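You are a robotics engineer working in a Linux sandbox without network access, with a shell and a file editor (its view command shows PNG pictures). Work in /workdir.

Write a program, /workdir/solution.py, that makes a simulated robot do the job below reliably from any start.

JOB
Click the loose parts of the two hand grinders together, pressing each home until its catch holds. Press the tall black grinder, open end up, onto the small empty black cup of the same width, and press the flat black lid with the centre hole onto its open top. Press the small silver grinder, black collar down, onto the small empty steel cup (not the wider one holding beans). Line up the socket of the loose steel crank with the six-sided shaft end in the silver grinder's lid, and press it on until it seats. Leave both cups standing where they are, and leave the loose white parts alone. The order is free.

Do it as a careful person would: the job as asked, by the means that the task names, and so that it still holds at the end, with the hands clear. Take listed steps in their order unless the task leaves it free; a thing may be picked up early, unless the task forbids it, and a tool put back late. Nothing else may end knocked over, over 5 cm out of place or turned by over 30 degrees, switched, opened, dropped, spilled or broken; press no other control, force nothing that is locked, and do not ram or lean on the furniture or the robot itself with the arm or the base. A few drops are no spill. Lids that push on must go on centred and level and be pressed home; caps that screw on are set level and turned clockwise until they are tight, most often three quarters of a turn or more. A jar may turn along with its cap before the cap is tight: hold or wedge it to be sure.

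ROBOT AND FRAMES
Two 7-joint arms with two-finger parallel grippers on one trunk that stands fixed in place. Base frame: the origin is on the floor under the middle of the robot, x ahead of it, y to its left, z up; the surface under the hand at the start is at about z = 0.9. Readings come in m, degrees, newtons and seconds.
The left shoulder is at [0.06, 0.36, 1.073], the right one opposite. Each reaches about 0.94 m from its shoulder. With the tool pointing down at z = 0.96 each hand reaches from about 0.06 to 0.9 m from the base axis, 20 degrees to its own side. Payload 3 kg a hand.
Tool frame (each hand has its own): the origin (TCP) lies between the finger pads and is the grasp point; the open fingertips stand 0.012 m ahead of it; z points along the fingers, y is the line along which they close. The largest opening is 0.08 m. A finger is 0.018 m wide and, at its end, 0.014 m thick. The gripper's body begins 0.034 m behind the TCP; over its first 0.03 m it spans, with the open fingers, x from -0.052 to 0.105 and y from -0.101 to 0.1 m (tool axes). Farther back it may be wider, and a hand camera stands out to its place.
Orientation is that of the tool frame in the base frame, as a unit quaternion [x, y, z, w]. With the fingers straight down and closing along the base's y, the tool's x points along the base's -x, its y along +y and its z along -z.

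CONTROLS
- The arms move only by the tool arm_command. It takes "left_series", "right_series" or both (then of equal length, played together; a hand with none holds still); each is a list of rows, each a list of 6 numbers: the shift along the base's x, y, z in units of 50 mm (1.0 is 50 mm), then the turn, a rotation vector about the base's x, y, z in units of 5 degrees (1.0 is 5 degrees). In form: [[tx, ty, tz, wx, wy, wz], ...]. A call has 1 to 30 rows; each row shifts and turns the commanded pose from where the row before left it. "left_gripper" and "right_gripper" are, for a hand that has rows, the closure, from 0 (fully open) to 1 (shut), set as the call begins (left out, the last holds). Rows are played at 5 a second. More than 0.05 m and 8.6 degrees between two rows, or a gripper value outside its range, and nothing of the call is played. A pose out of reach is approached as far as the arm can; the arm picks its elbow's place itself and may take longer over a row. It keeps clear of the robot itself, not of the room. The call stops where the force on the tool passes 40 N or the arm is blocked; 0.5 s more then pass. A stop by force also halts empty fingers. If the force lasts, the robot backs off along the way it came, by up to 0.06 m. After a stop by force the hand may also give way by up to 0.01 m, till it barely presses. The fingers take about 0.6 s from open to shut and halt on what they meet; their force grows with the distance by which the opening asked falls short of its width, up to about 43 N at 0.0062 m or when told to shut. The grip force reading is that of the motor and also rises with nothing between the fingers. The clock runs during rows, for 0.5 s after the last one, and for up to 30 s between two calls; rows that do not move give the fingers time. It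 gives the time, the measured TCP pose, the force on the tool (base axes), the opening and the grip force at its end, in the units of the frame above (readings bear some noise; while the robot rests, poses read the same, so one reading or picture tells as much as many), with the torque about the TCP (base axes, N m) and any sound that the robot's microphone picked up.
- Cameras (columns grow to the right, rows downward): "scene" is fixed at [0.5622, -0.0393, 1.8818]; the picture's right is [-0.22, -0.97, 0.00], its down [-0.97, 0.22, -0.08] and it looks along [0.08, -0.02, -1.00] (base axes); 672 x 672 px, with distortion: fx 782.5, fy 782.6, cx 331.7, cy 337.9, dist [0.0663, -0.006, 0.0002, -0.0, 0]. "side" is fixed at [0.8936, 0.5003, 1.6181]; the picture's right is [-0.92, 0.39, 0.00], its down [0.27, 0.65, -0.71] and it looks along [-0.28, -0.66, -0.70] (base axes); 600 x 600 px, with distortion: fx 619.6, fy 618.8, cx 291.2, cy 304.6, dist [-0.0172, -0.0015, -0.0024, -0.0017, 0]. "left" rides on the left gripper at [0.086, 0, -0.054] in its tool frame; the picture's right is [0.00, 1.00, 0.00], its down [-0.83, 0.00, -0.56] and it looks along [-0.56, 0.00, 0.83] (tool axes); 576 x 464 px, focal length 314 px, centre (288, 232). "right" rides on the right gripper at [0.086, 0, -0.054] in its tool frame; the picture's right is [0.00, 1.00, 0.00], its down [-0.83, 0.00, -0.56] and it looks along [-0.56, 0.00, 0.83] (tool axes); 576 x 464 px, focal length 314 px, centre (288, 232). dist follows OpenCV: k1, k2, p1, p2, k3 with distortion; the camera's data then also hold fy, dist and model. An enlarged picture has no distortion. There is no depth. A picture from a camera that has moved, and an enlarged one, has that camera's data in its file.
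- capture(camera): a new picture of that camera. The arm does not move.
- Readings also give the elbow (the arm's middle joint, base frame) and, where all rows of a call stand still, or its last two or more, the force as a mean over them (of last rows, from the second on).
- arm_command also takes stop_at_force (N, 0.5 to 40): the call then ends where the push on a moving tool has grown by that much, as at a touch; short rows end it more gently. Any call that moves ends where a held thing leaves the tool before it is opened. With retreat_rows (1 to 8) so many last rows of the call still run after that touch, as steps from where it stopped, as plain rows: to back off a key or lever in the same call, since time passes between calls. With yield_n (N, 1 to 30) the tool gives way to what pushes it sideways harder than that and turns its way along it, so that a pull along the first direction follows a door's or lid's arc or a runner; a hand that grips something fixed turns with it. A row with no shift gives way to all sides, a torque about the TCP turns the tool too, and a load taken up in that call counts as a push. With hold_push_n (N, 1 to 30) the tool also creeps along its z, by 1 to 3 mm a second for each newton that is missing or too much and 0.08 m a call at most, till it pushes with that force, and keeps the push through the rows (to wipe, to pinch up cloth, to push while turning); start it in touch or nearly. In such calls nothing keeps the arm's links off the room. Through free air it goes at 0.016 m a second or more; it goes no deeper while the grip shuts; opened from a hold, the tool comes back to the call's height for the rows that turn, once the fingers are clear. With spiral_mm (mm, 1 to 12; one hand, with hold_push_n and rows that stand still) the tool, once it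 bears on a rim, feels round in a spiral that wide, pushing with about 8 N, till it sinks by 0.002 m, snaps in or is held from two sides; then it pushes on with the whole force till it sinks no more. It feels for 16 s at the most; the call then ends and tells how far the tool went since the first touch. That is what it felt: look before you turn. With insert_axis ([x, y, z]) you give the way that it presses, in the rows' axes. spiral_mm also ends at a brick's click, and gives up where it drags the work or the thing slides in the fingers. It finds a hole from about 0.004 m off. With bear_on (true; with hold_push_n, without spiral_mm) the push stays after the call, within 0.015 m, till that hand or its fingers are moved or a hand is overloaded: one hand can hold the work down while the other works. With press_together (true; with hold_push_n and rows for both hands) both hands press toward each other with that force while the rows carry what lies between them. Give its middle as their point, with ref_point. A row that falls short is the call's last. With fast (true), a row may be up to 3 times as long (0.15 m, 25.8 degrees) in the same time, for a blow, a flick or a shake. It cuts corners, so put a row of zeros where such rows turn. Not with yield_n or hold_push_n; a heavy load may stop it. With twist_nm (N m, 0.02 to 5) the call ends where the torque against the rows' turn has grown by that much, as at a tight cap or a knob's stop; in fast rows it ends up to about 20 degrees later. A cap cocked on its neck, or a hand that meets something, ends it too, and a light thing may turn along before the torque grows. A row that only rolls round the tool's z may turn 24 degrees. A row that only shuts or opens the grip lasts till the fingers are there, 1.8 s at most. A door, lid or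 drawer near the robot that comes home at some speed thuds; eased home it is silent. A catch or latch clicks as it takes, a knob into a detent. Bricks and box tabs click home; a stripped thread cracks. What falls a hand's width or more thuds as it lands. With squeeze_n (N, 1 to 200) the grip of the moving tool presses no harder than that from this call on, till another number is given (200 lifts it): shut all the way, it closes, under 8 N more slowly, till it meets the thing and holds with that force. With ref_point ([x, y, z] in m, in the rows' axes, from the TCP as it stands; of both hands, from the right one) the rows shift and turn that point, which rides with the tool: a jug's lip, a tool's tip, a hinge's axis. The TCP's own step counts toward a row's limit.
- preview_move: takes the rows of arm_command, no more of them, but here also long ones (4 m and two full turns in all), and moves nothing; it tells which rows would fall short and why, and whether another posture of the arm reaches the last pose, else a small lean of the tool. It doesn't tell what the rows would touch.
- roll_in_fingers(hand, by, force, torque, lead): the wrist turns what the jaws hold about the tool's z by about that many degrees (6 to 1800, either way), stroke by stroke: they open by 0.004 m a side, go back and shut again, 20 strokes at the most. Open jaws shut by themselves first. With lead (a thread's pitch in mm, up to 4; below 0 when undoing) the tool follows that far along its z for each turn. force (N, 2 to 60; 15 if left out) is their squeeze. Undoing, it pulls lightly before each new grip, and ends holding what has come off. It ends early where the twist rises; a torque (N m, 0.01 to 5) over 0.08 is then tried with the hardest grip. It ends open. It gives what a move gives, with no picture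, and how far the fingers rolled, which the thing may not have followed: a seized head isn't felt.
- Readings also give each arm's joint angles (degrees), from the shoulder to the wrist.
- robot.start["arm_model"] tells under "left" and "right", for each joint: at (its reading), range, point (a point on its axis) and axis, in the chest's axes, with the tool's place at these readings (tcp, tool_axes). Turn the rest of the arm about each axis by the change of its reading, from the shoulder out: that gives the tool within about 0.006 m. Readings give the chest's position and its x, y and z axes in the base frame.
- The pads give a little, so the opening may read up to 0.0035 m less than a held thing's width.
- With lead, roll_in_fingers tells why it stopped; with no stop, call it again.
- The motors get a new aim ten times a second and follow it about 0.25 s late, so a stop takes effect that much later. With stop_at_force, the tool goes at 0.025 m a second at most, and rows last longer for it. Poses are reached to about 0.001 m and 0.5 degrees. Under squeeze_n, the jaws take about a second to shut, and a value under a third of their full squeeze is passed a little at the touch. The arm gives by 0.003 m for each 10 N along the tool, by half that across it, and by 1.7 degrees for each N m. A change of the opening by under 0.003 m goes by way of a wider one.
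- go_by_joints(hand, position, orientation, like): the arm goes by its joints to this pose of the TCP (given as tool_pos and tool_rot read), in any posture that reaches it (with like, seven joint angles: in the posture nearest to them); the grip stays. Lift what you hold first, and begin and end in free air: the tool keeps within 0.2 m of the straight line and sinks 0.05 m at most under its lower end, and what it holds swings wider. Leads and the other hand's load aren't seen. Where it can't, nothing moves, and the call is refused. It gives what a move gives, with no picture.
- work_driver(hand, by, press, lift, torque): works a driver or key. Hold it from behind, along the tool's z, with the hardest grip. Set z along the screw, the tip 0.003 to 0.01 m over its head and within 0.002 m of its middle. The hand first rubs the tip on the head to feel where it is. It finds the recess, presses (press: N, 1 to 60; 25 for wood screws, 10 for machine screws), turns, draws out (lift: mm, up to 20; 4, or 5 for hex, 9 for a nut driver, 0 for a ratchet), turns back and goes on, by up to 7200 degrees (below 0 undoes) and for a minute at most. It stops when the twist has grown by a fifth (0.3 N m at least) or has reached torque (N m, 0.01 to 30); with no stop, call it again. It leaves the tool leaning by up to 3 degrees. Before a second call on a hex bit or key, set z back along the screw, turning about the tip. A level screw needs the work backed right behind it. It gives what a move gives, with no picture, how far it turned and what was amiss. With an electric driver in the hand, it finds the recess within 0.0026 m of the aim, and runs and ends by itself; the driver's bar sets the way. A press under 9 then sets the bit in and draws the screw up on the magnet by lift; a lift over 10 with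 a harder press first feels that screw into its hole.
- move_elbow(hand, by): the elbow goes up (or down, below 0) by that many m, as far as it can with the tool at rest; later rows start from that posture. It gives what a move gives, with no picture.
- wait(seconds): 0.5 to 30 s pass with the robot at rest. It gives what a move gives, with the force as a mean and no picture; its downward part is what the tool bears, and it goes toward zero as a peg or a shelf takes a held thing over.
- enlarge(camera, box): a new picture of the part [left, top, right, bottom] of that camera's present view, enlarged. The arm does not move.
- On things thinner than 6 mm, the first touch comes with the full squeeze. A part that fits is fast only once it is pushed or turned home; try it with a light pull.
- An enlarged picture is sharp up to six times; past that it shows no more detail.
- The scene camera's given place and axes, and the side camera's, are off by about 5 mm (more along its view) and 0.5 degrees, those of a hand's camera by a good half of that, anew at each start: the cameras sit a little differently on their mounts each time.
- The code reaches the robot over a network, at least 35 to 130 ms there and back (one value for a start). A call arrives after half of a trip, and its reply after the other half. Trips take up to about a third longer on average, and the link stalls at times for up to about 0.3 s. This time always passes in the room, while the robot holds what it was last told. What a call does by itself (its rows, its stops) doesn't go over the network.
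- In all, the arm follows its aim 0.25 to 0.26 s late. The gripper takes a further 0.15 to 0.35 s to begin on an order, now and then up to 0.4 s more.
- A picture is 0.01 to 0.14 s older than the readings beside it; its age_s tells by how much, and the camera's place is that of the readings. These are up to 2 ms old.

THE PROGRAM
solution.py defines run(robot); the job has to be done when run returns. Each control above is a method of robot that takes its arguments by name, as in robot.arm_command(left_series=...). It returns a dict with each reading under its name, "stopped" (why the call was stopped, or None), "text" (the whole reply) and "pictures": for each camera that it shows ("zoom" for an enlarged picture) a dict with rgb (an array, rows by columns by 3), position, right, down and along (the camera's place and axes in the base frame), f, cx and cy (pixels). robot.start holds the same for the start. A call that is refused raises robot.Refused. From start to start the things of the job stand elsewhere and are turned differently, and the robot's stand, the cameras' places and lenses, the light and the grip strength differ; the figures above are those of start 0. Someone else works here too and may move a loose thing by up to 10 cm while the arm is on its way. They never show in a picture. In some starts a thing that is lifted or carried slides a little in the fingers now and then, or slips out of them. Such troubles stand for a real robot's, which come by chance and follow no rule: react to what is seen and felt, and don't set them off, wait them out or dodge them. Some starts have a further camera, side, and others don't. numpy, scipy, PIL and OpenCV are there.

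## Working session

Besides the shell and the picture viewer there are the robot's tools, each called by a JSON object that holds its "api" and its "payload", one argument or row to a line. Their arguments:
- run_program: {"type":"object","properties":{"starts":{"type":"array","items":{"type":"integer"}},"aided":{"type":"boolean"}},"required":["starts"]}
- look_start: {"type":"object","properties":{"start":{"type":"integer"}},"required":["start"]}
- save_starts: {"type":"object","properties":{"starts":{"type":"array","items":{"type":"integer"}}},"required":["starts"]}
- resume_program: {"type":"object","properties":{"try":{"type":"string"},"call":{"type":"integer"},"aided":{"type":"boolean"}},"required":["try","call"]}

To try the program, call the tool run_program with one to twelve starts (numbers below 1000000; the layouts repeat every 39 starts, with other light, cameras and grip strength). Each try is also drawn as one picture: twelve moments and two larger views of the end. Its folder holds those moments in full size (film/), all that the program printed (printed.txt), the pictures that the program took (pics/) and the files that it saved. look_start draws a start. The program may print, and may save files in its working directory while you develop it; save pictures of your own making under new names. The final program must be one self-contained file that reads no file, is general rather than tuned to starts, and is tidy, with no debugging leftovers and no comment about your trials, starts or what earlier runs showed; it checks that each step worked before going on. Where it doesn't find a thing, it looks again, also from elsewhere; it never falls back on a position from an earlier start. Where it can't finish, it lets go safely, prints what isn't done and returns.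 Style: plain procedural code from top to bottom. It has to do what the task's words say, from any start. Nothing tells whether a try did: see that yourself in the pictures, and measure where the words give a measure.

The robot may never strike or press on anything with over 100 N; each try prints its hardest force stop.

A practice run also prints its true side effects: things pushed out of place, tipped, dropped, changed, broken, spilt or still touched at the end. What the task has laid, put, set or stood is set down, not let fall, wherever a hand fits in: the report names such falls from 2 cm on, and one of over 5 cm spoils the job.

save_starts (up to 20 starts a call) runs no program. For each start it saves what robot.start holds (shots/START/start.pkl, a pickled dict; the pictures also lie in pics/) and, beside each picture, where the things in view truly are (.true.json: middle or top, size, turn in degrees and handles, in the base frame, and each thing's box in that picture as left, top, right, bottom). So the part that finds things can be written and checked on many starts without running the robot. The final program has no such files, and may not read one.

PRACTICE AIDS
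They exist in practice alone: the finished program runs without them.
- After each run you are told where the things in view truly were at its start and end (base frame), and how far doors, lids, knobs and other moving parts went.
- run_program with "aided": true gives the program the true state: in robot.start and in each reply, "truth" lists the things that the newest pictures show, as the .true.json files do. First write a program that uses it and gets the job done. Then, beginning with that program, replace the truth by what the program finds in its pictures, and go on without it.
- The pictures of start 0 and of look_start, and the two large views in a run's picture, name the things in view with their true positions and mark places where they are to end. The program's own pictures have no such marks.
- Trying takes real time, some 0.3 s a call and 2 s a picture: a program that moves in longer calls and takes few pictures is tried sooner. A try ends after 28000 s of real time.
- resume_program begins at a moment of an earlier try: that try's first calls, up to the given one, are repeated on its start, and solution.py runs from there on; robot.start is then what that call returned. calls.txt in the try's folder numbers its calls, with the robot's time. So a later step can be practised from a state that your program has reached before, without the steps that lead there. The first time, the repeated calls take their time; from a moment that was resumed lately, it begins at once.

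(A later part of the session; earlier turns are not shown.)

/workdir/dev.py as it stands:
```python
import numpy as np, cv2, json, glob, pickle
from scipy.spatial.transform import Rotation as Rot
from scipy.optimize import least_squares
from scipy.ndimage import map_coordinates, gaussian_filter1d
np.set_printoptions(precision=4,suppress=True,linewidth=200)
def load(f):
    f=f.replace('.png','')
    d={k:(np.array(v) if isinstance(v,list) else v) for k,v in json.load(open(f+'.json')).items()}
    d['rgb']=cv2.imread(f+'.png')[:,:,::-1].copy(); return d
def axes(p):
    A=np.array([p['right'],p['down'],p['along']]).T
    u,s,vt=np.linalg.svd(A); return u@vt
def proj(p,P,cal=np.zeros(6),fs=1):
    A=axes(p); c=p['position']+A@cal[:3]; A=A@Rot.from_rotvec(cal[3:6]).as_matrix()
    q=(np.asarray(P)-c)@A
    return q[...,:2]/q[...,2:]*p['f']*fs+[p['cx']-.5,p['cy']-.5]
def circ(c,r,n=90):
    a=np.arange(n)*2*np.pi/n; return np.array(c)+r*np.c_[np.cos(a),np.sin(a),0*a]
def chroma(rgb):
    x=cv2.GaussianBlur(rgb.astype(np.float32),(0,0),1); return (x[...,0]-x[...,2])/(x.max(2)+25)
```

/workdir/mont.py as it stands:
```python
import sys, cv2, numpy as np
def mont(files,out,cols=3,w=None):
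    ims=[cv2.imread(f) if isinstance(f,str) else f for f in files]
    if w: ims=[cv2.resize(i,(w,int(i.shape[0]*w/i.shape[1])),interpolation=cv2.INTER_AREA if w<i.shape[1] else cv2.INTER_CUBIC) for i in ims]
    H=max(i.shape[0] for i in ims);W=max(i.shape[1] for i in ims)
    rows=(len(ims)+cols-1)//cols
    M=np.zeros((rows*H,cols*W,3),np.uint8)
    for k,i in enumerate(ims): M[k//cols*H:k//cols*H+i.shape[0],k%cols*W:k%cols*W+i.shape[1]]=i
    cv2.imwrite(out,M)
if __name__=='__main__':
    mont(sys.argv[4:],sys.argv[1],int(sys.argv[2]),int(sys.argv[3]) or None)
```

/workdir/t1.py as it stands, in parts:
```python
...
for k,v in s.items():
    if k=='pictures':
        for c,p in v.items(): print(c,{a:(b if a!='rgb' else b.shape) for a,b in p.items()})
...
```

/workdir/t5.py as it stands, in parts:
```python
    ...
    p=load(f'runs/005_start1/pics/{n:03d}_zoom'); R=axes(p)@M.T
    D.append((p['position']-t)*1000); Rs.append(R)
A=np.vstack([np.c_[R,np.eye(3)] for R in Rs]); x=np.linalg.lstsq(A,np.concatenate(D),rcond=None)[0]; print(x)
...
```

```bash
cd /workdir; cat >> dev.py <<'E'
def ortho(p,O,U,V,ur,vr,s=12,cal=np.zeros(6),tick=5):
    u=np.arange(ur[0]*s,ur[1]*s)/s/1000; v=np.arange(vr[1]*s,vr[0]*s,-1)/s/1000
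    P=np.array(O)+u[None,:,None]*np.array(U)+v[:,None,None]*np.array(V)
    uv=proj(p,P,cal).astype(np.float32)
    im=cv2.remap(p['rgb'][:,:,::-1].copy(),uv[...,0],uv[...,1],cv2.INTER_CUBIC)
    for a in range(ur[0],ur[1]):
        if a%tick==0:
            cv2.putText(im,str(a),((a-ur[0])*s-8,12),0,.4,(255,0,0))
            for b in range(vr[0],vr[1]):
                if b%tick==0: cv2.circle(im,((a-ur[0])*s,(vr[1]-b)*s),1,(0,0,255),-1)
    for b in range(vr[0],vr[1]):
        if b%tick==0: cv2.putText(im,str(b),(0,(vr[1]-b)*s+4),0,.4,(255,0,0))
    return im
E
cat > t6.py <<'E'
from dev import *
from mont import mont
L=lambda n: load(f'runs/005_start1/pics/{n}')
a=ortho(L('097_left'),[0.5512,-0.1486,1.1493],[-1,0,0],[0,0,1],(-100,140),(-20,260),3,tick=20)
b=ortho(L('099_left'),[0.551,-0.1496,1.1495],[-1,0,0],[0,0,1],(-130,130),(-20,260),3,tick=20)
cal=np.array([0.62,1.15,0.8,4.4,3.1,0.7])/1000
az=np.arctan2(0.11,0.73)
c=ortho(L('092_zoom'),[0.7894,-0.24905,0.9],[-np.sin(az),np.cos(az),0],[0,0,1],(-30,30),(-10,45),10,cal)
mont([a,b,c],'v/m1.png',3)
E
python3 t6.py
```

```text
(no output)
```

View /workdir/v/m1.png

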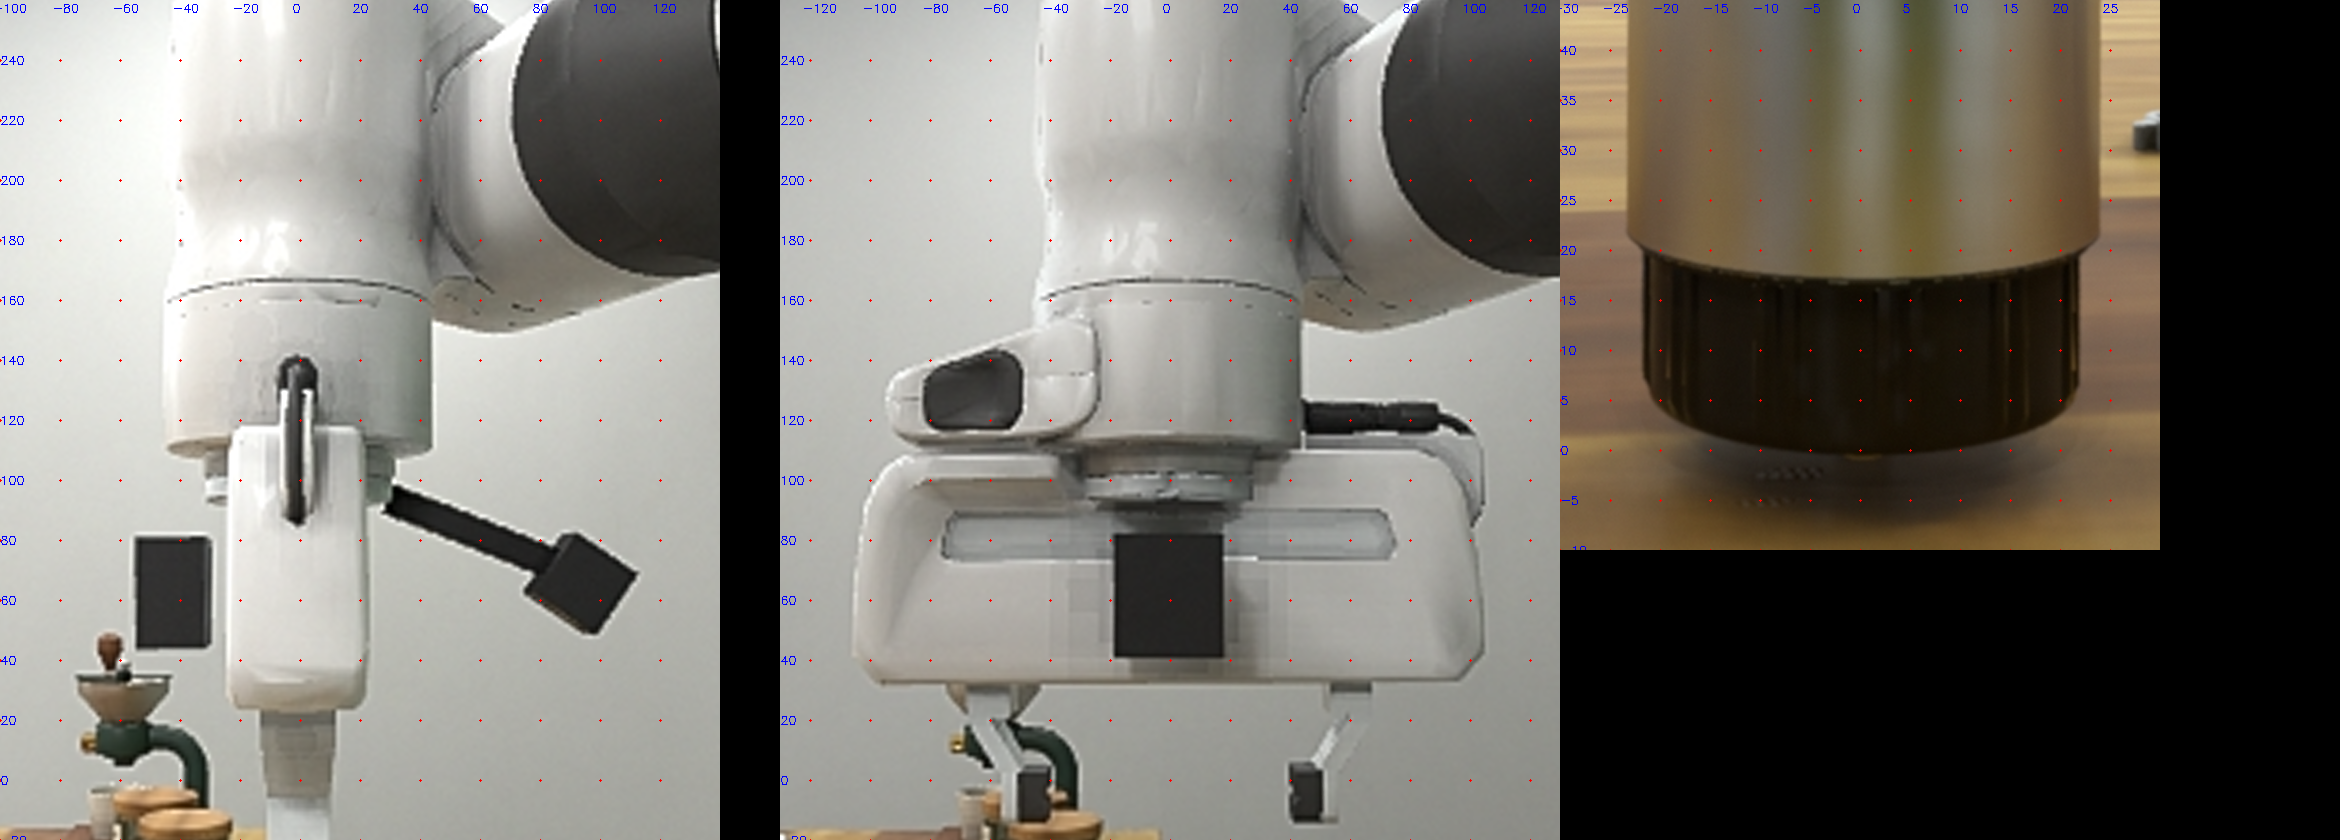

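```bash
mkdir -p /workdir/src; cd /workdir/src; cat > a_base.py <<'E'
"""Click the loose parts of two hand grinders together.

Each joint is made the same way: find the things, measure the seat and the part
with a hand camera, choose a grip that is in reach and clear of the neighbours,
carry the part over, check how it sits in the fingers, feel it in, press it home.
Lengths are in metres and angles in degrees, in the base frame unless noted.
"""
import cv2
import numpy as np
from scipy import ndimage
from scipy.optimize import least_squares
from scipy.spatial.transform import Rotation

# ---------------------------------------------------------------- the robot

HANDS = ("left", "right")
SHOULDER = {"left": np.array([0.06, 0.36, 1.073]), "right": np.array([0.06, -0.36, 1.073])}
WRIST_SIGN = {"left": -1, "right": 1}   # the two wrists turn farthest in opposite senses
WRIST_RANGE = (-100, 195)               # usable heading of the tool against the arm's own
ARM_LENGTH = 0.708                      # shoulder to wrist, a little short of stretched
UP = np.array([0.0, 0.0, 1.0])
POINT_DOWN = np.diag([-1.0, 1.0, -1.0])
CAMERA_PLACE = np.array([0.0861, 0.0, -0.0545])
CAMERA_AXES = np.array([[0, -0.828, -0.5607], [1, 0, 0], [0, -0.5607, 0.828]])
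FINGERTIP = 0.012                       # how far the fingertips stand ahead of the TCP
FINGER_WIDTH = 0.018

# Balls (x, y, z, radius) in the tool frame that cover the hand, its camera and the wrist.
HAND_BALLS = np.array(
    [[0, y, z, 0.022] for y in np.linspace(-0.084, 0.084, 9) for z in (-0.052, -0.075, -0.095)]
    + [[-0.038, 0, z, 0.022] for z in (-0.055, -0.072)]
    + [[0.094, 0, -0.066, 0.021], [0.07, 0, -0.078, 0.01], [0.05, 0, -0.086, 0.01]]
    + [[0, y, -0.13, 0.03] for y in (-0.07, 0.07)]
    + [[0, 0, z, 0.05] for z in (-0.135, -0.17, -0.21)])

# ---------------------------------------------------------------- the things

RADIUS = 0.0235                         # of both grinders, their cups and the lid
HEIGHT = {"black cup": 0.052, "steel cup": 0.052, "lid": 0.0125,
          "black grinder": 0.1225, "silver grinder": 0.106}
COLLAR = 0.023                          # length of a grinder that goes into its cup
LID_LIP = 0.0055                        # length of the lid that goes into the grinder

# The crank's frame: origin on top of the socket, x towards the knob, z along the socket.
CRANK_PITCH = 11.4                      # it lies with its knob end down by so much
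CRANK_HEIGHT = 0.0152                   # of its origin over the table
SOCKET_LENGTH = 0.0145
CRANK_BALLS = np.array([[0, 0, -0.007, 0.008], [0.015, 0, -0.001, 0.007], [0.03, 0, -0.001, 0.007],
                        [0.045, 0, 0.005, 0.007], [0.06, 0, 0.006, 0.007], [0.075, 0, 0.006, 0.008],
                        [0.095, 0, 0.018, 0.017], [0.095, 0, 0.031, 0.017]])

# What the program has learned so far: the last reply, the cameras' true mounts, the
# table's height, where things stand and what each hand carries.
state = {}


# ---------------------------------------------------------------- geometry

def turn(axes, angles):
    return Rotation.from_euler(axes, angles, degrees=True).as_matrix()


def attitude(heading, lean):
    """Tool axes with level jaws; a positive lean points the fingers away from the camera."""
    return turn("ZY", [heading, -lean]) @ POINT_DOWN


def bearing(hand, place):
    return np.degrees(np.arctan2(place[1] - SHOULDER[hand][1], place[0] - SHOULDER[hand][0]))


def tool_angles(hand, place, axes):
    """Heading, roll and pitch of the tool, the heading unwrapped the way the wrist can turn."""
    angles = Rotation.from_matrix(axes @ POINT_DOWN).as_euler("ZXY", degrees=True)
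    ahead, sign = bearing(hand, place), WRIST_SIGN[hand]
    angles[0] = ahead + sign * ((sign * (angles[0] - ahead) + 135) % 360 - 135)
    return angles


def wrist_place(hand, place, axes):
    flange = place - 0.207 * axes[:, 2]
    out = flange - SHOULDER[hand]
    out = out - (out @ axes[:, 2]) * axes[:, 2]
    return flange - 0.088 * out / np.linalg.norm(out)


def stretch(hand, place, axes):
    return np.linalg.norm(wrist_place(hand, place, axes) - SHOULDER[hand])


def in_reach(hand, place, axes):
    twist = WRIST_SIGN[hand] * (tool_angles(hand, place, axes)[0] - bearing(hand, place))
    return WRIST_RANGE[0] <= twist <= WRIST_RANGE[1] and 0.25 < stretch(hand, place, axes) < ARM_LENGTH


def circle(centre, radius, count=120):
    angle = np.arange(count) * 2 * np.pi / count
    return np.asarray(centre) + radius * np.stack([np.cos(angle), np.sin(angle), 0 * angle], -1)


def placed(balls, place, axes):
    return np.c_[place + balls[:, :3] @ axes.T, balls[:, 3]]


# ---------------------------------------------------------------- keeping clear

def obstacles(without=()):
    """Everything on the table as upright columns (x, y, radius, top)."""
    columns = [state["clutter"]]
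    for name, thing in state["things"].items():
        if name in without:
            continue
        if name == "crank":
            balls = placed(CRANK_BALLS, thing["place"], thing["axes"])
            columns.append(np.c_[balls[:, :2], balls[:, 3], balls[:, 2] + balls[:, 3]])
        else:
            columns.append([[*thing["place"][:2], RADIUS, thing["place"][2] + 0.004]])
    return np.vstack(columns)


def gap_to(columns, balls):
    if not len(columns):
        return 1.0
    aside = np.linalg.norm(balls[:, None, :2] - columns[:, :2], axis=2) - columns[:, 2]
    above = balls[:, None, 2] - columns[:, 3]
    return (np.hypot(np.maximum(aside, 0), np.maximum(above, 0)) - balls[:, None, 3]).min()


def clearance(hand, place, axes, columns, opening=0.08, load=None):
    """Least distance of the hand, the forearm and the load (balls, tool frame) from the things."""
    fingers = np.array([[0, side * (opening / 2 + out), z, 0.011]
                        for side in (-1, 1) for out, z in ((0.006, 0.004), (0.012, -0.01), (0.019, -0.025))])
    wrist = wrist_place(hand, place, axes)
    back = SHOULDER[hand] + 0.3 * UP - wrist
    forearm = [[*(wrist + back * along / np.linalg.norm(back)), 0.07] for along in (0, 0.07, 0.14, 0.21)]
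    body = np.vstack([placed(HAND_BALLS, place, axes), forearm])
    loose = placed(fingers if load is None else np.vstack([fingers, load]), place, axes)
    over_table = (body[:, 2] - body[:, 3]).min() - state["table"]
    return min(over_table, gap_to(columns, np.vstack([body, loose])))


# ---------------------------------------------------------------- moving

def tool_pose(hand):
    reply = state["reply"]
    return np.array(reply[hand + "_tool_pos"]), Rotation.from_quat(reply[hand + "_tool_rot"]).as_matrix()


def opening_of(hand):
    return state["reply"][hand + "_finger_gap"]


def play(robot, hand, rows, **options):
    """Play rows of [shift, turn]; note clicks, and return why the call was stopped, if it was."""
    series = [[float(value) for value in np.r_[row[:3] / 0.05, row[3:] / 5]] for row in np.array(rows, float)]
    for first in range(0, len(series), 30):
        reply = robot.arm_command(**{hand + "_series": series[first:first + 30]}, **options)
        state["reply"] = reply
        trace(hand, reply, options)  #DBG
        state["clicks"] += "snap" in reply["text"] or "click" in reply["text"]
        if reply["stopped"]:
            return reply["stopped"]
    return None


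def poses_along(hand, corners, step, twist):
    """Poses along straight lines through the corner poses, the first corner left out."""
    poses = []
    for (place, axes), (next_place, next_axes) in zip(corners, corners[1:]):
        angles, next_angles = tool_angles(hand, place, axes), tool_angles(hand, next_place, next_axes)
        count = int(max(np.linalg.norm(next_place - place) / step, np.linalg.norm(next_angles - angles) / twist)) + 1
        for share in np.arange(1, count + 1) / count:
            poses.append((place + share * (next_place - place),
                          turn("ZXY", angles + share * (next_angles - angles)) @ POINT_DOWN))
    return poses


def move(robot, hand, corners, step=0.035, **options):
    """Move along straight lines through the corner poses."""
    last, rows = tool_pose(hand), []
    for pose in poses_along(hand, [last] + corners, step, 7.5):
        rows.append(np.r_[pose[0] - last[0], Rotation.from_matrix(pose[1] @ last[1].T).as_rotvec(degrees=True)])
        last = pose
    return play(robot, hand, rows + [np.zeros(6)], **options)


def shift(robot, hand, by, step=0.02, **options):
    count = int(np.linalg.norm(by) / step) + 1
    return play(robot, hand, [np.r_[np.array(by) / count, 0, 0, 0]] * count, **options)


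def settle(robot, hand, place, axes, within=0.0003, tries=6):
    """Repeat a short move until the tool truly stands at the pose."""
    for _ in range(tries):
        now, now_axes = tool_pose(hand)
        tilt = np.linalg.norm(Rotation.from_matrix(axes @ now_axes.T).as_rotvec(degrees=True))
        if np.linalg.norm((place - now) * [1, 1, 0.4]) < within and tilt < 0.4:
            return
        move(robot, hand, [(place, axes)])


def set_jaws(robot, hand, opening):
    closure = float(np.clip(1 - opening / 0.08, 0, 1))
    play(robot, hand, [np.zeros(6)] * 4, **{hand + "_gripper": closure})


def raised(hand, place, axes, height):
    """The place at that height, drawn towards the shoulder as far as the arm's length asks."""
    place = np.array([place[0], place[1], max(height, place[2])])
    inward = (SHOULDER[hand] - place) * [1, 1, 0]
    for _ in range(40):
        if stretch(hand, place, axes) < ARM_LENGTH:
            break
        place = place + 0.005 * inward / np.linalg.norm(inward)
    return place


def route(hand, place, axes):
    """Corner poses of the lowest way to the pose that stays in reach and clear of all things."""
    held = state["held"][hand]
    columns = obstacles(without=[held["name"]] if held else [])

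    def room(pose):
        return clearance(hand, *pose, columns, opening_of(hand), held["balls"] if held else None)

    start, goal = tool_pose(hand), (place, axes)
    needed = min(0.025, room(start) - 0.003, room(goal) - 0.003)
    ways = []
    for height in [0] + list(state["table"] + np.arange(0.1, 0.41, 0.03)):
        poses = poses_along(hand, [start, (raised(hand, *start, height), start[1]),
                                   (raised(hand, *goal, height), axes), goal], 0.02, 7)
        poses = [(raised(hand, *pose, 0), pose[1]) for pose in poses]
        ways.append((min(room(pose) for pose in poses), -height, poses))
        if ways[-1][0] >= needed:
            break
    return thinned(hand, start, max(ways, key=lambda way: way[:2])[2])


def thinned(hand, start, poses):
    """Drop the poses that lie on the straight line between their neighbours."""
    points = np.array([np.r_[place, tool_angles(hand, place, axes) * 0.003] for place, axes in [start] + poses])
    bends = np.linalg.norm(np.diff(points, 2, axis=0), axis=1) > 0.0005
    return [pose for pose, bend in zip(poses, bends) if bend] + poses[-1:]


def travel(robot, hand, place, axes):
    """Go to a pose over the things on the table; raises if the hand does not get there."""
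    stopped = move(robot, hand, route(hand, place, axes))
    check_load(hand)
    if not stopped and np.linalg.norm(tool_pose(hand)[0] - place) > 0.004:
        stopped = move(robot, hand, [(place, axes)])
    if stopped or np.linalg.norm(tool_pose(hand)[0] - place) > 0.01:
        raise RuntimeError(f"the {hand} hand did not reach its place ({stopped or 'out of reach'})")


def check_load(hand):
    held = state["held"][hand]
    if held and opening_of(hand) < held["width"] - 0.006:
        state["held"][hand] = None
        raise RuntimeError(f"the {held['name']} slipped out of the fingers")


def park(robot, hand):
    """Bring the hand to where it hides nothing and its camera overlooks the table."""
    place = np.array([0.45, np.sign(SHOULDER[hand][1]) * 0.27, state["table"] + 0.35])
    if np.linalg.norm(tool_pose(hand)[0] - place) > 0.01:
        travel(robot, hand, place, attitude(0, 5))
E
cat > b_see.py <<'E'


# ---------------------------------------------------------------- pictures

def mounted(view, mount):
    """Place and axes of the camera of a view; a hand camera's follow from the tool and its mount."""
    if view["hand"] is None:
        return view["position"], np.array([view["right"], view["down"], view["along"]]).T
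    place, axes = view["tool"]
    tilt = Rotation.from_rotvec(mount[3:]).as_matrix()
    return place + axes @ (CAMERA_PLACE + mount[:3]), axes @ tilt @ CAMERA_AXES


def camera_of(view):
    return mounted(view, state["mount"].get(view["hand"]))


def project(view, points):
    """Pixels (column, row) at which the points show; those behind the camera land far outside."""
    place, axes = camera_of(view)
    local = (np.asarray(points) - place) @ axes
    flat = local[..., :2] / np.maximum(local[..., 2:], 1e-4)
    if view.get("dist") is not None:
        square = np.minimum((flat ** 2).sum(-1, keepdims=True), 1)
        flat = flat * (1 + view["dist"][0] * square + view["dist"][1] * square ** 2)
    return flat * [view["f"], view.get("fy", view["f"])] + [view["cx"] - 0.5, view["cy"] - 0.5]


def onto_plane(view, pixels, height, camera=None):
    """Where the sight lines through the pixels of a hand camera meet a level plane."""
    place, axes = camera or camera_of(view)
    flat = (pixels - [view["cx"] - 0.5, view["cy"] - 0.5]) / view["f"]
    rays = np.c_[flat, np.ones(len(flat))] @ axes.T
    return place + rays * (height - place[2]) / rays[:, 2:]


def as_view(reply, picture, hand):
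    state["reply"] = reply
    view = dict(picture, hand=hand, tool=tool_pose(hand) if hand else None)
    keep(view)  #DBG
    return with_maps(view)


def with_maps(view):
    """Add brightness, greyness (high on steel, below zero on wood) and woodiness to a view."""
    red, green, blue = cv2.split(cv2.GaussianBlur(view["rgb"].astype(np.float32), (0, 0), 0.8))
    view["light"] = (red + green + blue) / 3
    view["grey"] = blue - 0.55 * red
    view["wood"] = (red - blue) / (red + 25)
    return view


def capture(robot, camera):
    reply = robot.capture(camera=camera)
    return as_view(reply, reply["pictures"][camera], camera if camera in HANDS else None)


def close_up(robot, hand, points):
    """An enlarged picture from the hand's camera that just takes in the points."""
    plain = dict(robot.start["pictures"][hand], hand=hand, tool=tool_pose(hand))
    size = np.array(plain["rgb"].shape[1::-1], float)
    pixels = np.clip(project(plain, points), 0, size)
    half = size / 2 * np.clip((np.ptp(pixels, axis=0) / size).max(), 1 / 6, 0.95)
    middle = np.clip((pixels.min(0) + pixels.max(0)) / 2, half, size - half)
    reply = robot.enlarge(camera=hand, box=[float(edge) for edge in np.r_[middle - half, middle + half]])
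    return as_view(reply, reply["pictures"]["zoom"], hand)


def sample(image, pixels):
    """The image's values at the pixels, NaN outside of it."""
    return ndimage.map_coordinates(image, [pixels[..., 1], pixels[..., 0]], order=1, cval=np.nan)


def edges_across(view, image, points, outward, span):
    """Per point, the pixel within span along outward where the image falls most, and that fall."""
    start = project(view, points)
    way = project(view, points + 0.0005 * outward) - start
    scale = np.linalg.norm(way, axis=1, keepdims=True) / 0.0005
    reach = np.maximum(span * scale, 2.5)
    steps = np.arange(-reach.max() - 3, reach.max() + 3, 0.25)
    lines = start[:, None] + steps[:, None] * (way / scale / 0.0005)[:, None]
    fall = -4 * np.nan_to_num(ndimage.gaussian_filter1d(sample(image, lines), 3, axis=1, order=1))
    fall[np.abs(steps) > reach] = 0
    best = fall.argmax(1)
    return lines[np.arange(len(best)), best], fall.max(1)


# ---------------------------------------------------------------- measuring round tops

def ring_score(values, cell):
    """For a level map: how well a circle of the grinders' radius, falling outward, fits each cell."""
    smooth = cv2.GaussianBlur(np.nan_to_num(values, nan=np.nanmedian(values)), (0, 0), 0.9)
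    slope = np.stack([cv2.Sobel(smooth, cv2.CV_32F, 1, 0), cv2.Sobel(smooth, cv2.CV_32F, 0, 1)]) / 8
    steep = np.hypot(*slope)
    slope = slope / (steep + 2.5 * np.median(steep) + 0.5)
    half = int(RADIUS / cell) + 3
    across, along = np.meshgrid(*[np.arange(-half, half + 1.0)] * 2)
    away = np.hypot(across, along) + 1e-9
    ring = np.exp(-0.5 * ((away - RADIUS / cell) / 0.7) ** 2)
    return sum(cv2.filter2D(part, -1, (-ring * way / away / ring.sum()).astype(np.float32))
               for part, way in zip(slope, (across, along)))


def level_grid(low, high, height, cell):
    """Points on a level plane; x grows along the columns and y down the rows."""
    x, y = np.meshgrid(np.arange(low[0], high[0], cell), np.arange(low[1], high[1], cell))
    return np.stack([x, y, np.full_like(x, height)], -1)


def trace_rim(view, guess, search):
    """Pixels on the outline of the round top that is within search of the guess, or None."""
    reach = search + RADIUS + 0.004
    grid = level_grid(guess - reach, guess + reach, guess[2], 0.0007)
    score = ring_score(sample(view["grey"], project(view, grid)), 0.0007)
    score[np.linalg.norm(grid - guess, axis=2) > search] = -1
    fit = np.r_[grid.reshape(-1, 3)[score.argmax(), :2], RADIUS]
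    outward = circle([0, 0, 0], 1)
    for span in (0.0018, 0.001, 0.0006):
        pixels, fall = edges_across(view, view["grey"], np.r_[fit[:2], guess[2]] + fit[2] * outward, outward, span)
        flat = onto_plane(view, pixels, guess[2])[:, :2]

        def misses(fit):
            return (np.linalg.norm(flat - fit[:2], axis=1) - fit[2]) * (fall > 1.5)

        fit = least_squares(misses, fit, loss="cauchy", f_scale=0.0001, x_scale=0.001).x
    good = (fall > 1.5) & (np.abs(misses(fit)) < 0.0002)
    print("   rim", view.get("id"), (fit * 1000).round(2), round(score.max(), 2), good.mean().round(2))  #DBG
    return pixels[good] if good.mean() > 0.55 and abs(fit[2] - RADIUS) < 0.0018 else None


def rim_misses(traces, rim, mount=None):
    """How far the traced pixels lie off a level circle (x, y, z, radius), as the cameras see it."""
    misses = []
    for view, pixels in traces:
        camera = camera_of(view) if mount is None else mounted(view, mount)
        out = onto_plane(view, pixels, rim[2], camera) - rim[:3]
        sight = (rim[:3] - camera[0]) / np.linalg.norm(rim[:3] - camera[0])
        away = np.linalg.norm(out, axis=1)
        misses.append((away - rim[3]) * np.sqrt(1 - (out @ sight / away) ** 2) / np.sqrt(len(pixels)))
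    return np.concatenate(misses)


def viewpoints(hand, spot, headings=range(-180, 180, 20), leans=range(-45, 31, 15)):
    """Tool poses, in reach and in free air, from which the camera sees the spot past the fingers."""
    columns, found = obstacles(), []
    for heading in headings:
        for lean in leans:
            axes = attitude(bearing(hand, spot) + heading, lean)
            for distance, angle in ((0.15, 44), (0.17, 34), (0.2, 20), (0.24, 36)):
                sight = axes @ [-np.sin(np.radians(angle)), 0, np.cos(np.radians(angle))]
                place = spot - distance * sight - axes @ CAMERA_PLACE
                if -sight[2] < 0.6 or not in_reach(hand, place, axes):
                    continue
                line = np.c_[spot + 0.01 * UP - np.linspace(0.05, distance, 8)[:, None] * sight, np.full(8, 0.024)]
                if clearance(hand, place, axes, columns) > 0.02 and gap_to(columns, line) > 0:
                    found.append({"pose": (place, axes), "sight": sight, "distance": distance,
                                  "slant": np.degrees(np.arccos(min(1, -sight[2]))),
                                  "angles": tool_angles(hand, place, axes), "angle": angle})
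    return found


def best_viewpoints(hand, spot, heading):
    """A steep viewpoint, and a second one from another side near the heading the hand will need."""
    found = viewpoints(hand, spot)
    if not found:
        raise RuntimeError("no viewpoint is in reach")
    first = min(found, key=lambda one: one["slant"] + 200 * one["distance"] + 0.05 * abs(one["angles"][0] - heading))

    def cost(one):
        apart = np.degrees(np.arccos(np.clip(one["sight"] @ first["sight"], -1, 1)))
        return (3 * max(0, 28 - apart) + 0.5 * one["slant"] + 200 * one["distance"]
                + 0.3 * abs(one["angles"][0] - heading))

    return [first, min(found, key=cost)]


def look_at_rim(robot, hand, viewpoint, guess, search):
    travel(robot, hand, *viewpoint["pose"])
    view = close_up(robot, hand, circle(guess, RADIUS + search + 0.004))
    pixels = trace_rim(view, guess, search)
    if pixels is None:
        return None
    flat = onto_plane(view, pixels, guess[2])
    fit = least_squares(lambda fit: np.linalg.norm(flat[:, :2] - fit[:2], axis=1) - fit[2],
                        np.r_[guess[:2], RADIUS], x_scale=0.001).x
    guess[:2] = fit[:2]
    return view, pixels


def measure_top(robot, hand, name, heading):
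    """Measure the middle of a thing's round top from two sides; raises if it is not there."""
    thing = state["things"][name]
    guess, traces = thing["place"].copy(), []
    for viewpoint in best_viewpoints(hand, guess, heading):
        traces.append(look_at_rim(robot, hand, viewpoint, guess, 0.004 if traces else 0.015))
        if traces[-1] is None:
            raise RuntimeError(f"the {name} is not where it was seen")
    fit = least_squares(lambda rim: rim_misses(traces, rim), np.r_[guess, RADIUS], x_scale=0.001)
    print("   top", name, (fit.x * 1000).round(2), (np.linalg.norm(fit.fun) * 1000).round(3))  #DBG
    if np.linalg.norm(fit.fun) > 0.0006 or abs(fit.x[3] - RADIUS) > 0.0008 or abs(fit.x[2] - guess[2]) > 0.003:
        raise RuntimeError(f"the {name} does not look as it should")
    thing["place"] = fit.x[:3]


def calibrate(robot, hand, name):
    """Find how the camera truly sits on the hand, from views all round a thing's round top."""
    guess = state["things"][name]["place"].copy()
    found = [one for one in viewpoints(hand, guess) if one["slant"] < 46]
    if len(found) < 7:
        raise RuntimeError(f"too few viewpoints round the {name}")
    traits = np.array([np.r_[one["pose"][1].ravel(), one["angle"] / 30, one["distance"] / 0.1] for one in found])
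    chosen = [0]
    while len(chosen) < 7:
        chosen.append(np.linalg.norm(traits[:, None] - traits[chosen], axis=2).min(1).argmax())
    traces = []
    for viewpoint in sorted((found[index] for index in chosen), key=lambda one: WRIST_SIGN[hand] * one["angles"][0]):
        traces.append(look_at_rim(robot, hand, viewpoint, guess, 0.012 if any(traces) else 0.02))
    traces = [one for one in traces if one]
    if len(traces) < 6:
        raise RuntimeError(f"the {name} is not where it was seen")
    weights = np.repeat([0.0001 / 0.003, 0.0001 / 0.005], 3)
    fit = least_squares(lambda x: np.r_[rim_misses(traces, x[:4], x[4:]), x[4:] * weights],
                        np.r_[guess, RADIUS, np.zeros(6)], x_scale=0.001)
    print("   cal", hand, (fit.x * 1000).round(2), (np.linalg.norm(fit.fun) * 1000).round(3))  #DBG
    if np.linalg.norm(fit.fun) > 0.0007 or abs(fit.x[3] - RADIUS) > 0.0008:
        raise RuntimeError(f"the views of the {name} do not agree")
    state["mount"][hand] = fit.x[4:]
    state["things"][name]["place"] = fit.x[:3]
E
cat > dbg.py <<'E'
import pickle, os  #DBG
np.set_printoptions(precision=4, suppress=True, linewidth=200)  #DBG
def trace(hand, r, options):  #DBG
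    extra = [l[:150] for l in r['text'].split('\n') if not l.startswith(('time_s', 'left_', 'right_', 'chest', 'stopped')) and 'joints allow' not in l]  #DBG
    print(f"{r['time_s']:.1f}", hand[0], *r[hand + '_tool_pos'], tool_angles(hand, *tool_pose(hand)).round(1), 'F', *r[hand + '_contact_force'], 'T', *r[hand + '_torque'], 'g', r[hand + '_finger_gap'], options or '', (r['stopped'] or '')[:130], extra or '')  #DBG
def keep(view):  #DBG
    state['n'] = state.get('n', 0) + 1  #DBG
    view['id'] = state['n']  #DBG
    d = dict(view, truth=state['reply'].get('truth'), mount={k: v.copy() for k, v in state['mount'].items()}, table=state['table'], time=state['reply']['time_s'], held=pickle.loads(pickle.dumps(state['held'])), things=pickle.loads(pickle.dumps(state['things'])), gap=view['hand'] and opening_of(view['hand']))  #DBG
    d['rgb'] = cv2.imencode('.png', view['rgb'])[1]  #DBG
    pickle.dump(d, open(f"view_{state['n']:03d}.pkl", 'wb'))  #DBG
E
cat > x_aid.py <<'E'
NAMES={'tall grinder catch cup':'black cup','small grinder catch cup':'steel cup','tall grinder lid':'lid','tall coffee grinder':'black grinder','small grinder lid':'silver grinder'}
def from_truth(truth):
    for t in truth or []:
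        if t['name'] in NAMES:
            state['things'][NAMES[t['name']]]={'place':np.array([*t['centre'][:2],t['foot_top_z'][1]]),'tilt':t['tilt'],'yaw':t['yaw']}
        if t['name']=='small grinder crank handle':
            A=turn('ZY',[t['yaw'],t['tilt']])
            state['things']['crank']={'place':np.array(t['centre'])+A@[-0.0485,0,0.0035],'axes':A}
def init(robot):
    state.update(reply=robot.start,mount={h:np.zeros(6) for h in HANDS},table=0.9,things={},held={h:None for h in HANDS},clicks=0,clutter=np.zeros((0,4)))
    from_truth(robot.start['truth'])
    g=state['things']['black grinder']['place']
    state['clutter']=np.array([[g[0]-0.111,g[1]+0.445,0.055,1.125],[g[0]-0.12,g[1]-0.57,0.056,0.983],[g[0]+0.24,g[1]+0.16,0.03,0.96]])
def show(robot,hand,names):
    truth=state['reply'].get('truth') or []
    p,A=tool_pose(hand)
    for t in truth:
        if t['name'] in names: print('   TRUE',t['name'],t['centre'],t.get('yaw'),t.get('tilt'),'in tool',((np.array(t['centre'])-p)@A*1000).round(1))
E
cat > x_run1.py <<'E'
def balls_of(name):
    if name=='crank': return CRANK_BALLS
    if name=='lid': return np.c_[circle([0,0,-0.006],0.015,8),np.full(8,0.009)]
    return np.array([[0,0,-z,0.025] for z in np.linspace(0.015,HEIGHT[name]-0.02,6)])
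def plan(name,seat,seat_top,hexa=None):
    part=state['things'][name]; best=None
    cols=obstacles([name]); cols2=obstacles([name,seat]); balls=balls_of(name)
    leans=range(0,46,5) if 'grinder' in name else range(-45,16,5) if name=='lid' else range(-25,41,5)
    for hand in HANDS:
        for lean in leans:
            A=attitude(0,lean); a=np.radians(abs(lean))
            low=FINGERTIP*np.cos(a)+0.009*np.sin(a)
            p=np.array([0,0,-0.018]) if 'grinder' in name else np.array([0,0,low-0.0075-0.005*np.sin(a)]) if name=='lid' else np.array([0.002,0,low-0.006-0.005*np.sin(a)])
            if 'grinder' not in name: p[0]-=(0.012*np.sin(a)-0.006*np.sin(a)*2)*np.sign(lean)
            load=np.c_[(balls[:,:3]-p)@A,balls[:,3]]
            def cost(P,R,cols,load,op,rise):
                q,B=P+R@p,R@A
                if not in_reach(hand,q+rise*UP,B): return 1e9
                c=min(clearance(hand,q+d*UP,B,cols,op,load) for d in (0,rise))
                tw=abs(tool_angles(hand,q,B)[0]-bearing(hand,q))
                return (1e9 if c<0.003 else 0)+3000*max(0,0.025-c)+0.03*tw+300*max(0,stretch(hand,q,B)-0.66)
            op=0.03 if name=='crank' else 0.07
            picks=[part['axes']] if name=='crank' else [turn('z',y) for y in range(0,360,10)]
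            puts=[turn('z',hexa+y) for y in range(0,360,60)] if name=='crank' else picks
            c1=[cost(part['place'],R,cols,None,op,0.04) for R in picks]; c2=[cost(seat_top,R,cols2,load,op,0.04) for R in puts]
            tot=min(c1)+min(c2)+0.4*abs(lean)
            if best is None or tot<best['cost']: best=dict(cost=tot,hand=hand,lean=lean,p=p,A=A,pick=picks[np.argmin(c1)],put=puts[np.argmin(c2)],load=load,op=op)
    print('PLAN',name,best['hand'],best['lean'],round(best['cost'],1))
    return best
TN={'black grinder':'tall coffee grinder','silver grinder':'small coffee grinder','lid':'tall grinder lid','crank':'small grinder crank handle'}
def step(robot,name,seat,up):
    T=state['things']
    def seat_top(): return T[seat]['place']+up*UP
    hexa=T[seat].get('yaw')
    pl=plan(name,seat,seat_top(),hexa); hand=pl['hand']
    park(robot,'left' if hand=='right' else 'right')
    head=tool_angles(hand,T[name]['place'],pl['pick']@pl['A'])[0]
    measure_top(robot,hand,seat,head)
    if name=='crank':
        for v in best_viewpoints(hand,T[name]['place']+0.03*T[name]['axes'][:,0],head):
            travel(robot,hand,*v['pose']); close_up(robot,hand,T[name]['place']+np.array([[-.025,-.02,0],[-.025,.02,0],[.12,.02,0.03],[.12,-.02,0.03]])@T[name]['axes'].T)
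        keepseat=T[seat].copy(); from_truth([t for t in state['reply']['truth'] if 'crank' in t['name']])
    else: measure_top(robot,hand,name,head)
    pl=plan(name,seat,seat_top(),hexa); hand=pl['hand']
    q,B=T[name]['place']+pl['pick']@pl['p'],pl['pick']@pl['A']
    travel(robot,hand,q+0.05*UP,B)
    set_jaws(robot,hand,pl['op'])
    capture(robot,hand); show(robot,hand,[TN[name]])
    move(robot,hand,[(q,B)],step=0.015); settle(robot,hand,q,B)
    set_jaws(robot,hand,0)
    q1,B1=tool_pose(hand)
    p=(T[name]['place']-q1)@B1; p[1]=0; A=B1.T@pl['pick']
    state['held'][hand]=dict(name=name,width=opening_of(hand),balls=pl['load'],place=p,axes=A)
    def inhand():
        q,B=tool_pose(hand); close_up(robot,hand,q+(state['held'][hand]['balls'][:,:3][:,None]+circle([0,0,0],0.03,8)).reshape(-1,3)@B.T); show(robot,hand,[TN[name]])
    inhand()
    shift(robot,hand,0.04*UP,0.015); check_load(hand); inhand()
    B=pl['put']@A.T; q=seat_top()-B@p
    drop={'lid':LID_LIP+0.004,'crank':0.013}.get(name,COLLAR)
    travel(robot,hand,q+(drop+0.02)*UP,B); inhand()
    close_up(robot,hand,circle(T[seat]['place'],0.035)); show(robot,hand,[k for k,v in NAMES.items() if v==seat])
    d0={'lid':LID_LIP+0.002,'crank':0.015}.get(name,0.019)
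    move(robot,hand,[(q+d0*UP,B)],step=0.01); settle(robot,hand,q+d0*UP,B)
    print('aim',q); c0=state['clicks']
    shift(robot,hand,-(d0+0.004)*UP,0.002,stop_at_force=7); print('LEFT',((tool_pose(hand)[0]-q)*1000).round(1),state['clicks']-c0)
    if 'grinder' in name and state['clicks']==c0:
        play(robot,hand,[np.zeros(6)]*5,hold_push_n=15,spiral_mm=3,insert_axis=[0,0,-1]); print('LEFT',((tool_pose(hand)[0]-q)*1000).round(1),state['clicks']-c0)
    inhand()
    state['held'][hand]=None
    set_jaws(robot,hand,pl['op'])
    shift(robot,hand,0.035*UP); capture(robot,hand); show(robot,hand,[TN[name]])
    if 'grinder' not in name:
        set_jaws(robot,hand,0)
        a=np.radians(pl['lean']); tip=B@[0.009*np.sign(a)*(abs(a)>0.05),0,0.012]
        qq=seat_top()-tip
        move(robot,hand,[(qq+0.012*UP,B)])
        shift(robot,hand,-0.02*UP,0.002,stop_at_force=12); print('PRESS',((tool_pose(hand)[0]-qq)*1000).round(1),state['clicks']-c0)
        shift(robot,hand,0.04*UP); set_jaws(robot,hand,0.08)
    else: set_jaws(robot,hand,0.08)
    capture(robot,hand); show(robot,hand,[TN[name],'small grinder lid','tall coffee grinder'])
    tr={t['name']:t for t in state['reply']['truth']}
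    if name=='crank': T[name]={'place':seat_top(),'axes':pl['put']}
    else: T[name]['place']=seat_top()
    if name=='silver grinder': T[name]['yaw']=tr['small coffee grinder']['yaw']
def run(robot):
    init(robot)
    for h in HANDS: park(robot,h)
    for c in ('scene','left','right'): capture(robot,c); from_truth(state['reply']['truth'])
    for h,n in (('left','black cup'),('right','steel cup')):
        try: calibrate(robot,h,n)
        except RuntimeError as e:
            print('ERR',e); capture(robot,h); from_truth(state['reply']['truth']); calibrate(robot,h,n)
        park(robot,h)
    for a in (('black grinder','black cup',HEIGHT['black grinder']-COLLAR),('silver grinder','steel cup',HEIGHT['silver grinder']-COLLAR),('lid','black grinder',0.007),('crank','silver grinder',0.002)):
        for k in range(2):
            try: step(robot,*a); break
            except RuntimeError as e:
                print('ERR',e)
                for h in HANDS: park(robot,h)
                for c in ('scene','left','right'): capture(robot,c); from_truth(state['reply']['truth'])
                print([ (t['name'],t['centre'],t.get('tilt')) for t in state['reply']['truth'] if t['name'] in TN.values()])
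                if 'slipped' in str(e): return
    for h in HANDS: park(robot,h)
    for c in ('scene','left','right'): capture(robot,c)
E
cat a_base.py b_see.py dbg.py x_aid.py x_run1.py > ../solution.py; cd ..; python3 -c "import solution"
```

```text
(no output)
```

{"api": "run_program", "payload": {
  "starts": [0],
  "aided": true
}}

```text
start 0: the program crashed; ended at 4 s after 3 calls; force stops 0; side effects: none; picture: runs/006_start0/film.png
truly, at the start (base frame, m): tall grinder catch cup middle [0.684, 0.136, 0.926], turned -163.0 degrees; tall coffee grinder middle [0.81, -0.04, 0.973], turned 90.0 degrees; small grinder catch cup middle [0.723, -0.033, 0.926], turned 100.0 degrees; small grinder hex drive middle [0.79, -0.3, 0.998], turned 90.0 degrees; plunger middle [0.699, 0.405, 1.023], turned 110.0 degrees; coffee press middle [0.69, 0.43, 0.986], turned 110.0 degrees; tall grinder lid middle [0.77, 0.23, 0.906], turned 90.0 degrees; small grinder lid middle [0.79, -0.3, 1.0], turned 90.0 degrees; small grinder crank handle middle [0.66, -0.181, 0.902], turned 90.0 degrees; small grinder crank knob middle [0.66, -0.13, 0.923], turned to -0.0 degrees (shut 0.0, open 360.0); small coffee grinder middle [0.79, -0.3, 0.961], turned 90.0 degrees; tall grinder shaft middle [0.81, -0.04, 0.957], turned to -0.0 degrees (shut 0.0, open 360.0); tall grinder ring burr middle [0.81, -0.04, 0.918], turned 90.0 degrees; kitchen scale middle [0.99, 0.31, 0.909], turned 90.0 degrees
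truly, at the end (base frame, m): tall grinder catch cup middle [0.684, 0.136, 0.926], turned -163.0 degrees; tall coffee grinder middle [0.81, -0.04, 0.973], turned 90.0 degrees; small grinder catch cup middle [0.723, -0.033, 0.926], turned 100.0 degrees; small grinder hex drive middle [0.79, -0.3, 0.998], turned 90.0 degrees; plunger middle [0.699, 0.405, 1.023], turned 110.0 degrees; coffee press middle [0.69, 0.43, 0.986], turned 110.0 degrees; small grinder crank handle middle [0.66, -0.181, 0.902], turned 90.0 degrees; small grinder crank knob middle [0.66, -0.13, 0.923], turned to -0.0 degrees (shut 0.0, open 360.0); small grinder lid middle [0.79, -0.3, 1.0], turned 90.0 degrees; small coffee grinder middle [0.79, -0.3, 0.961], turned 90.0 degrees
truly, parts that move: small grinder crank knob turns from 0 (shut) to 360 (open) degrees: -0 at the start, -0 to -0 on the way, -0 at the end; tall grinder shaft turns from 0 (shut) to 360 (open) degrees: -0 at the start, -0 to -0 on the way, -0 at the end
2.4 l 0.4503 0.2699 1.2497 [ 0.1 -0.2 -4.9] F 0.7 -1.0 0.2 T 0.0 0.03 0.02 g 0.0802   
4.3 r 0.4505 -0.2697 1.2492 [-0.1  0.  -5. ] F 0.4 -0.3 0.0 T 0.0 0.01 -0.01 g 0.0802   
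Traceback (most recent call last):
  File "solution.py", line 612, in run
    for c in ('scene','left','right'): capture(robot,c); from_truth(state['reply']['truth'])
                                       ~~~~~~~^^^^^^^^^
  File "solution.py", line 322, in capture
    return as_view(reply, reply["pictures"][camera], camera if camera in HANDS else None)
  File "solution.py", line 307, in as_view
    keep(view)  #DBG
    ~~~~^^^^^^
  File "solution.py", line 504, in keep
    d = dict(view, truth=state['reply'].get('truth'), mount={k: v.copy() for k, v in state['mount'].items()}, table=state['table'], time=state['reply']['time_s'], held=pickle.loads(pickle.dumps(state['held'])), things=pickle.loads(pickle.dumps(state['things'])), gap=view['hand'] and opening_of(view['hand']))  #DBG
                                                                                                                                         ~~~~~~~~~~~~~~^^^^^^^^^^
KeyError: 'time_s'
```

```bash
cd /workdir/src; python3 - <<'E'
s=open('b_see.py').read()
s=s.replace('''def as_view(reply, picture, hand):
    state["reply"] = reply
''','''def as_view(reply, picture, hand):
    state["truth"] = reply.get("truth")  #DBG
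''')
open('b_see.py','w').write(s)
E
sed -i "s/state\['reply'\]\['truth'\]/state['truth']/g; s/state\['reply'\].get('truth')/state['truth']/g" dbg.py x_aid.py x_run1.py
cat a_base.py b_see.py dbg.py x_aid.py x_run1.py > ../solution.py
```

```text
(no output)
```

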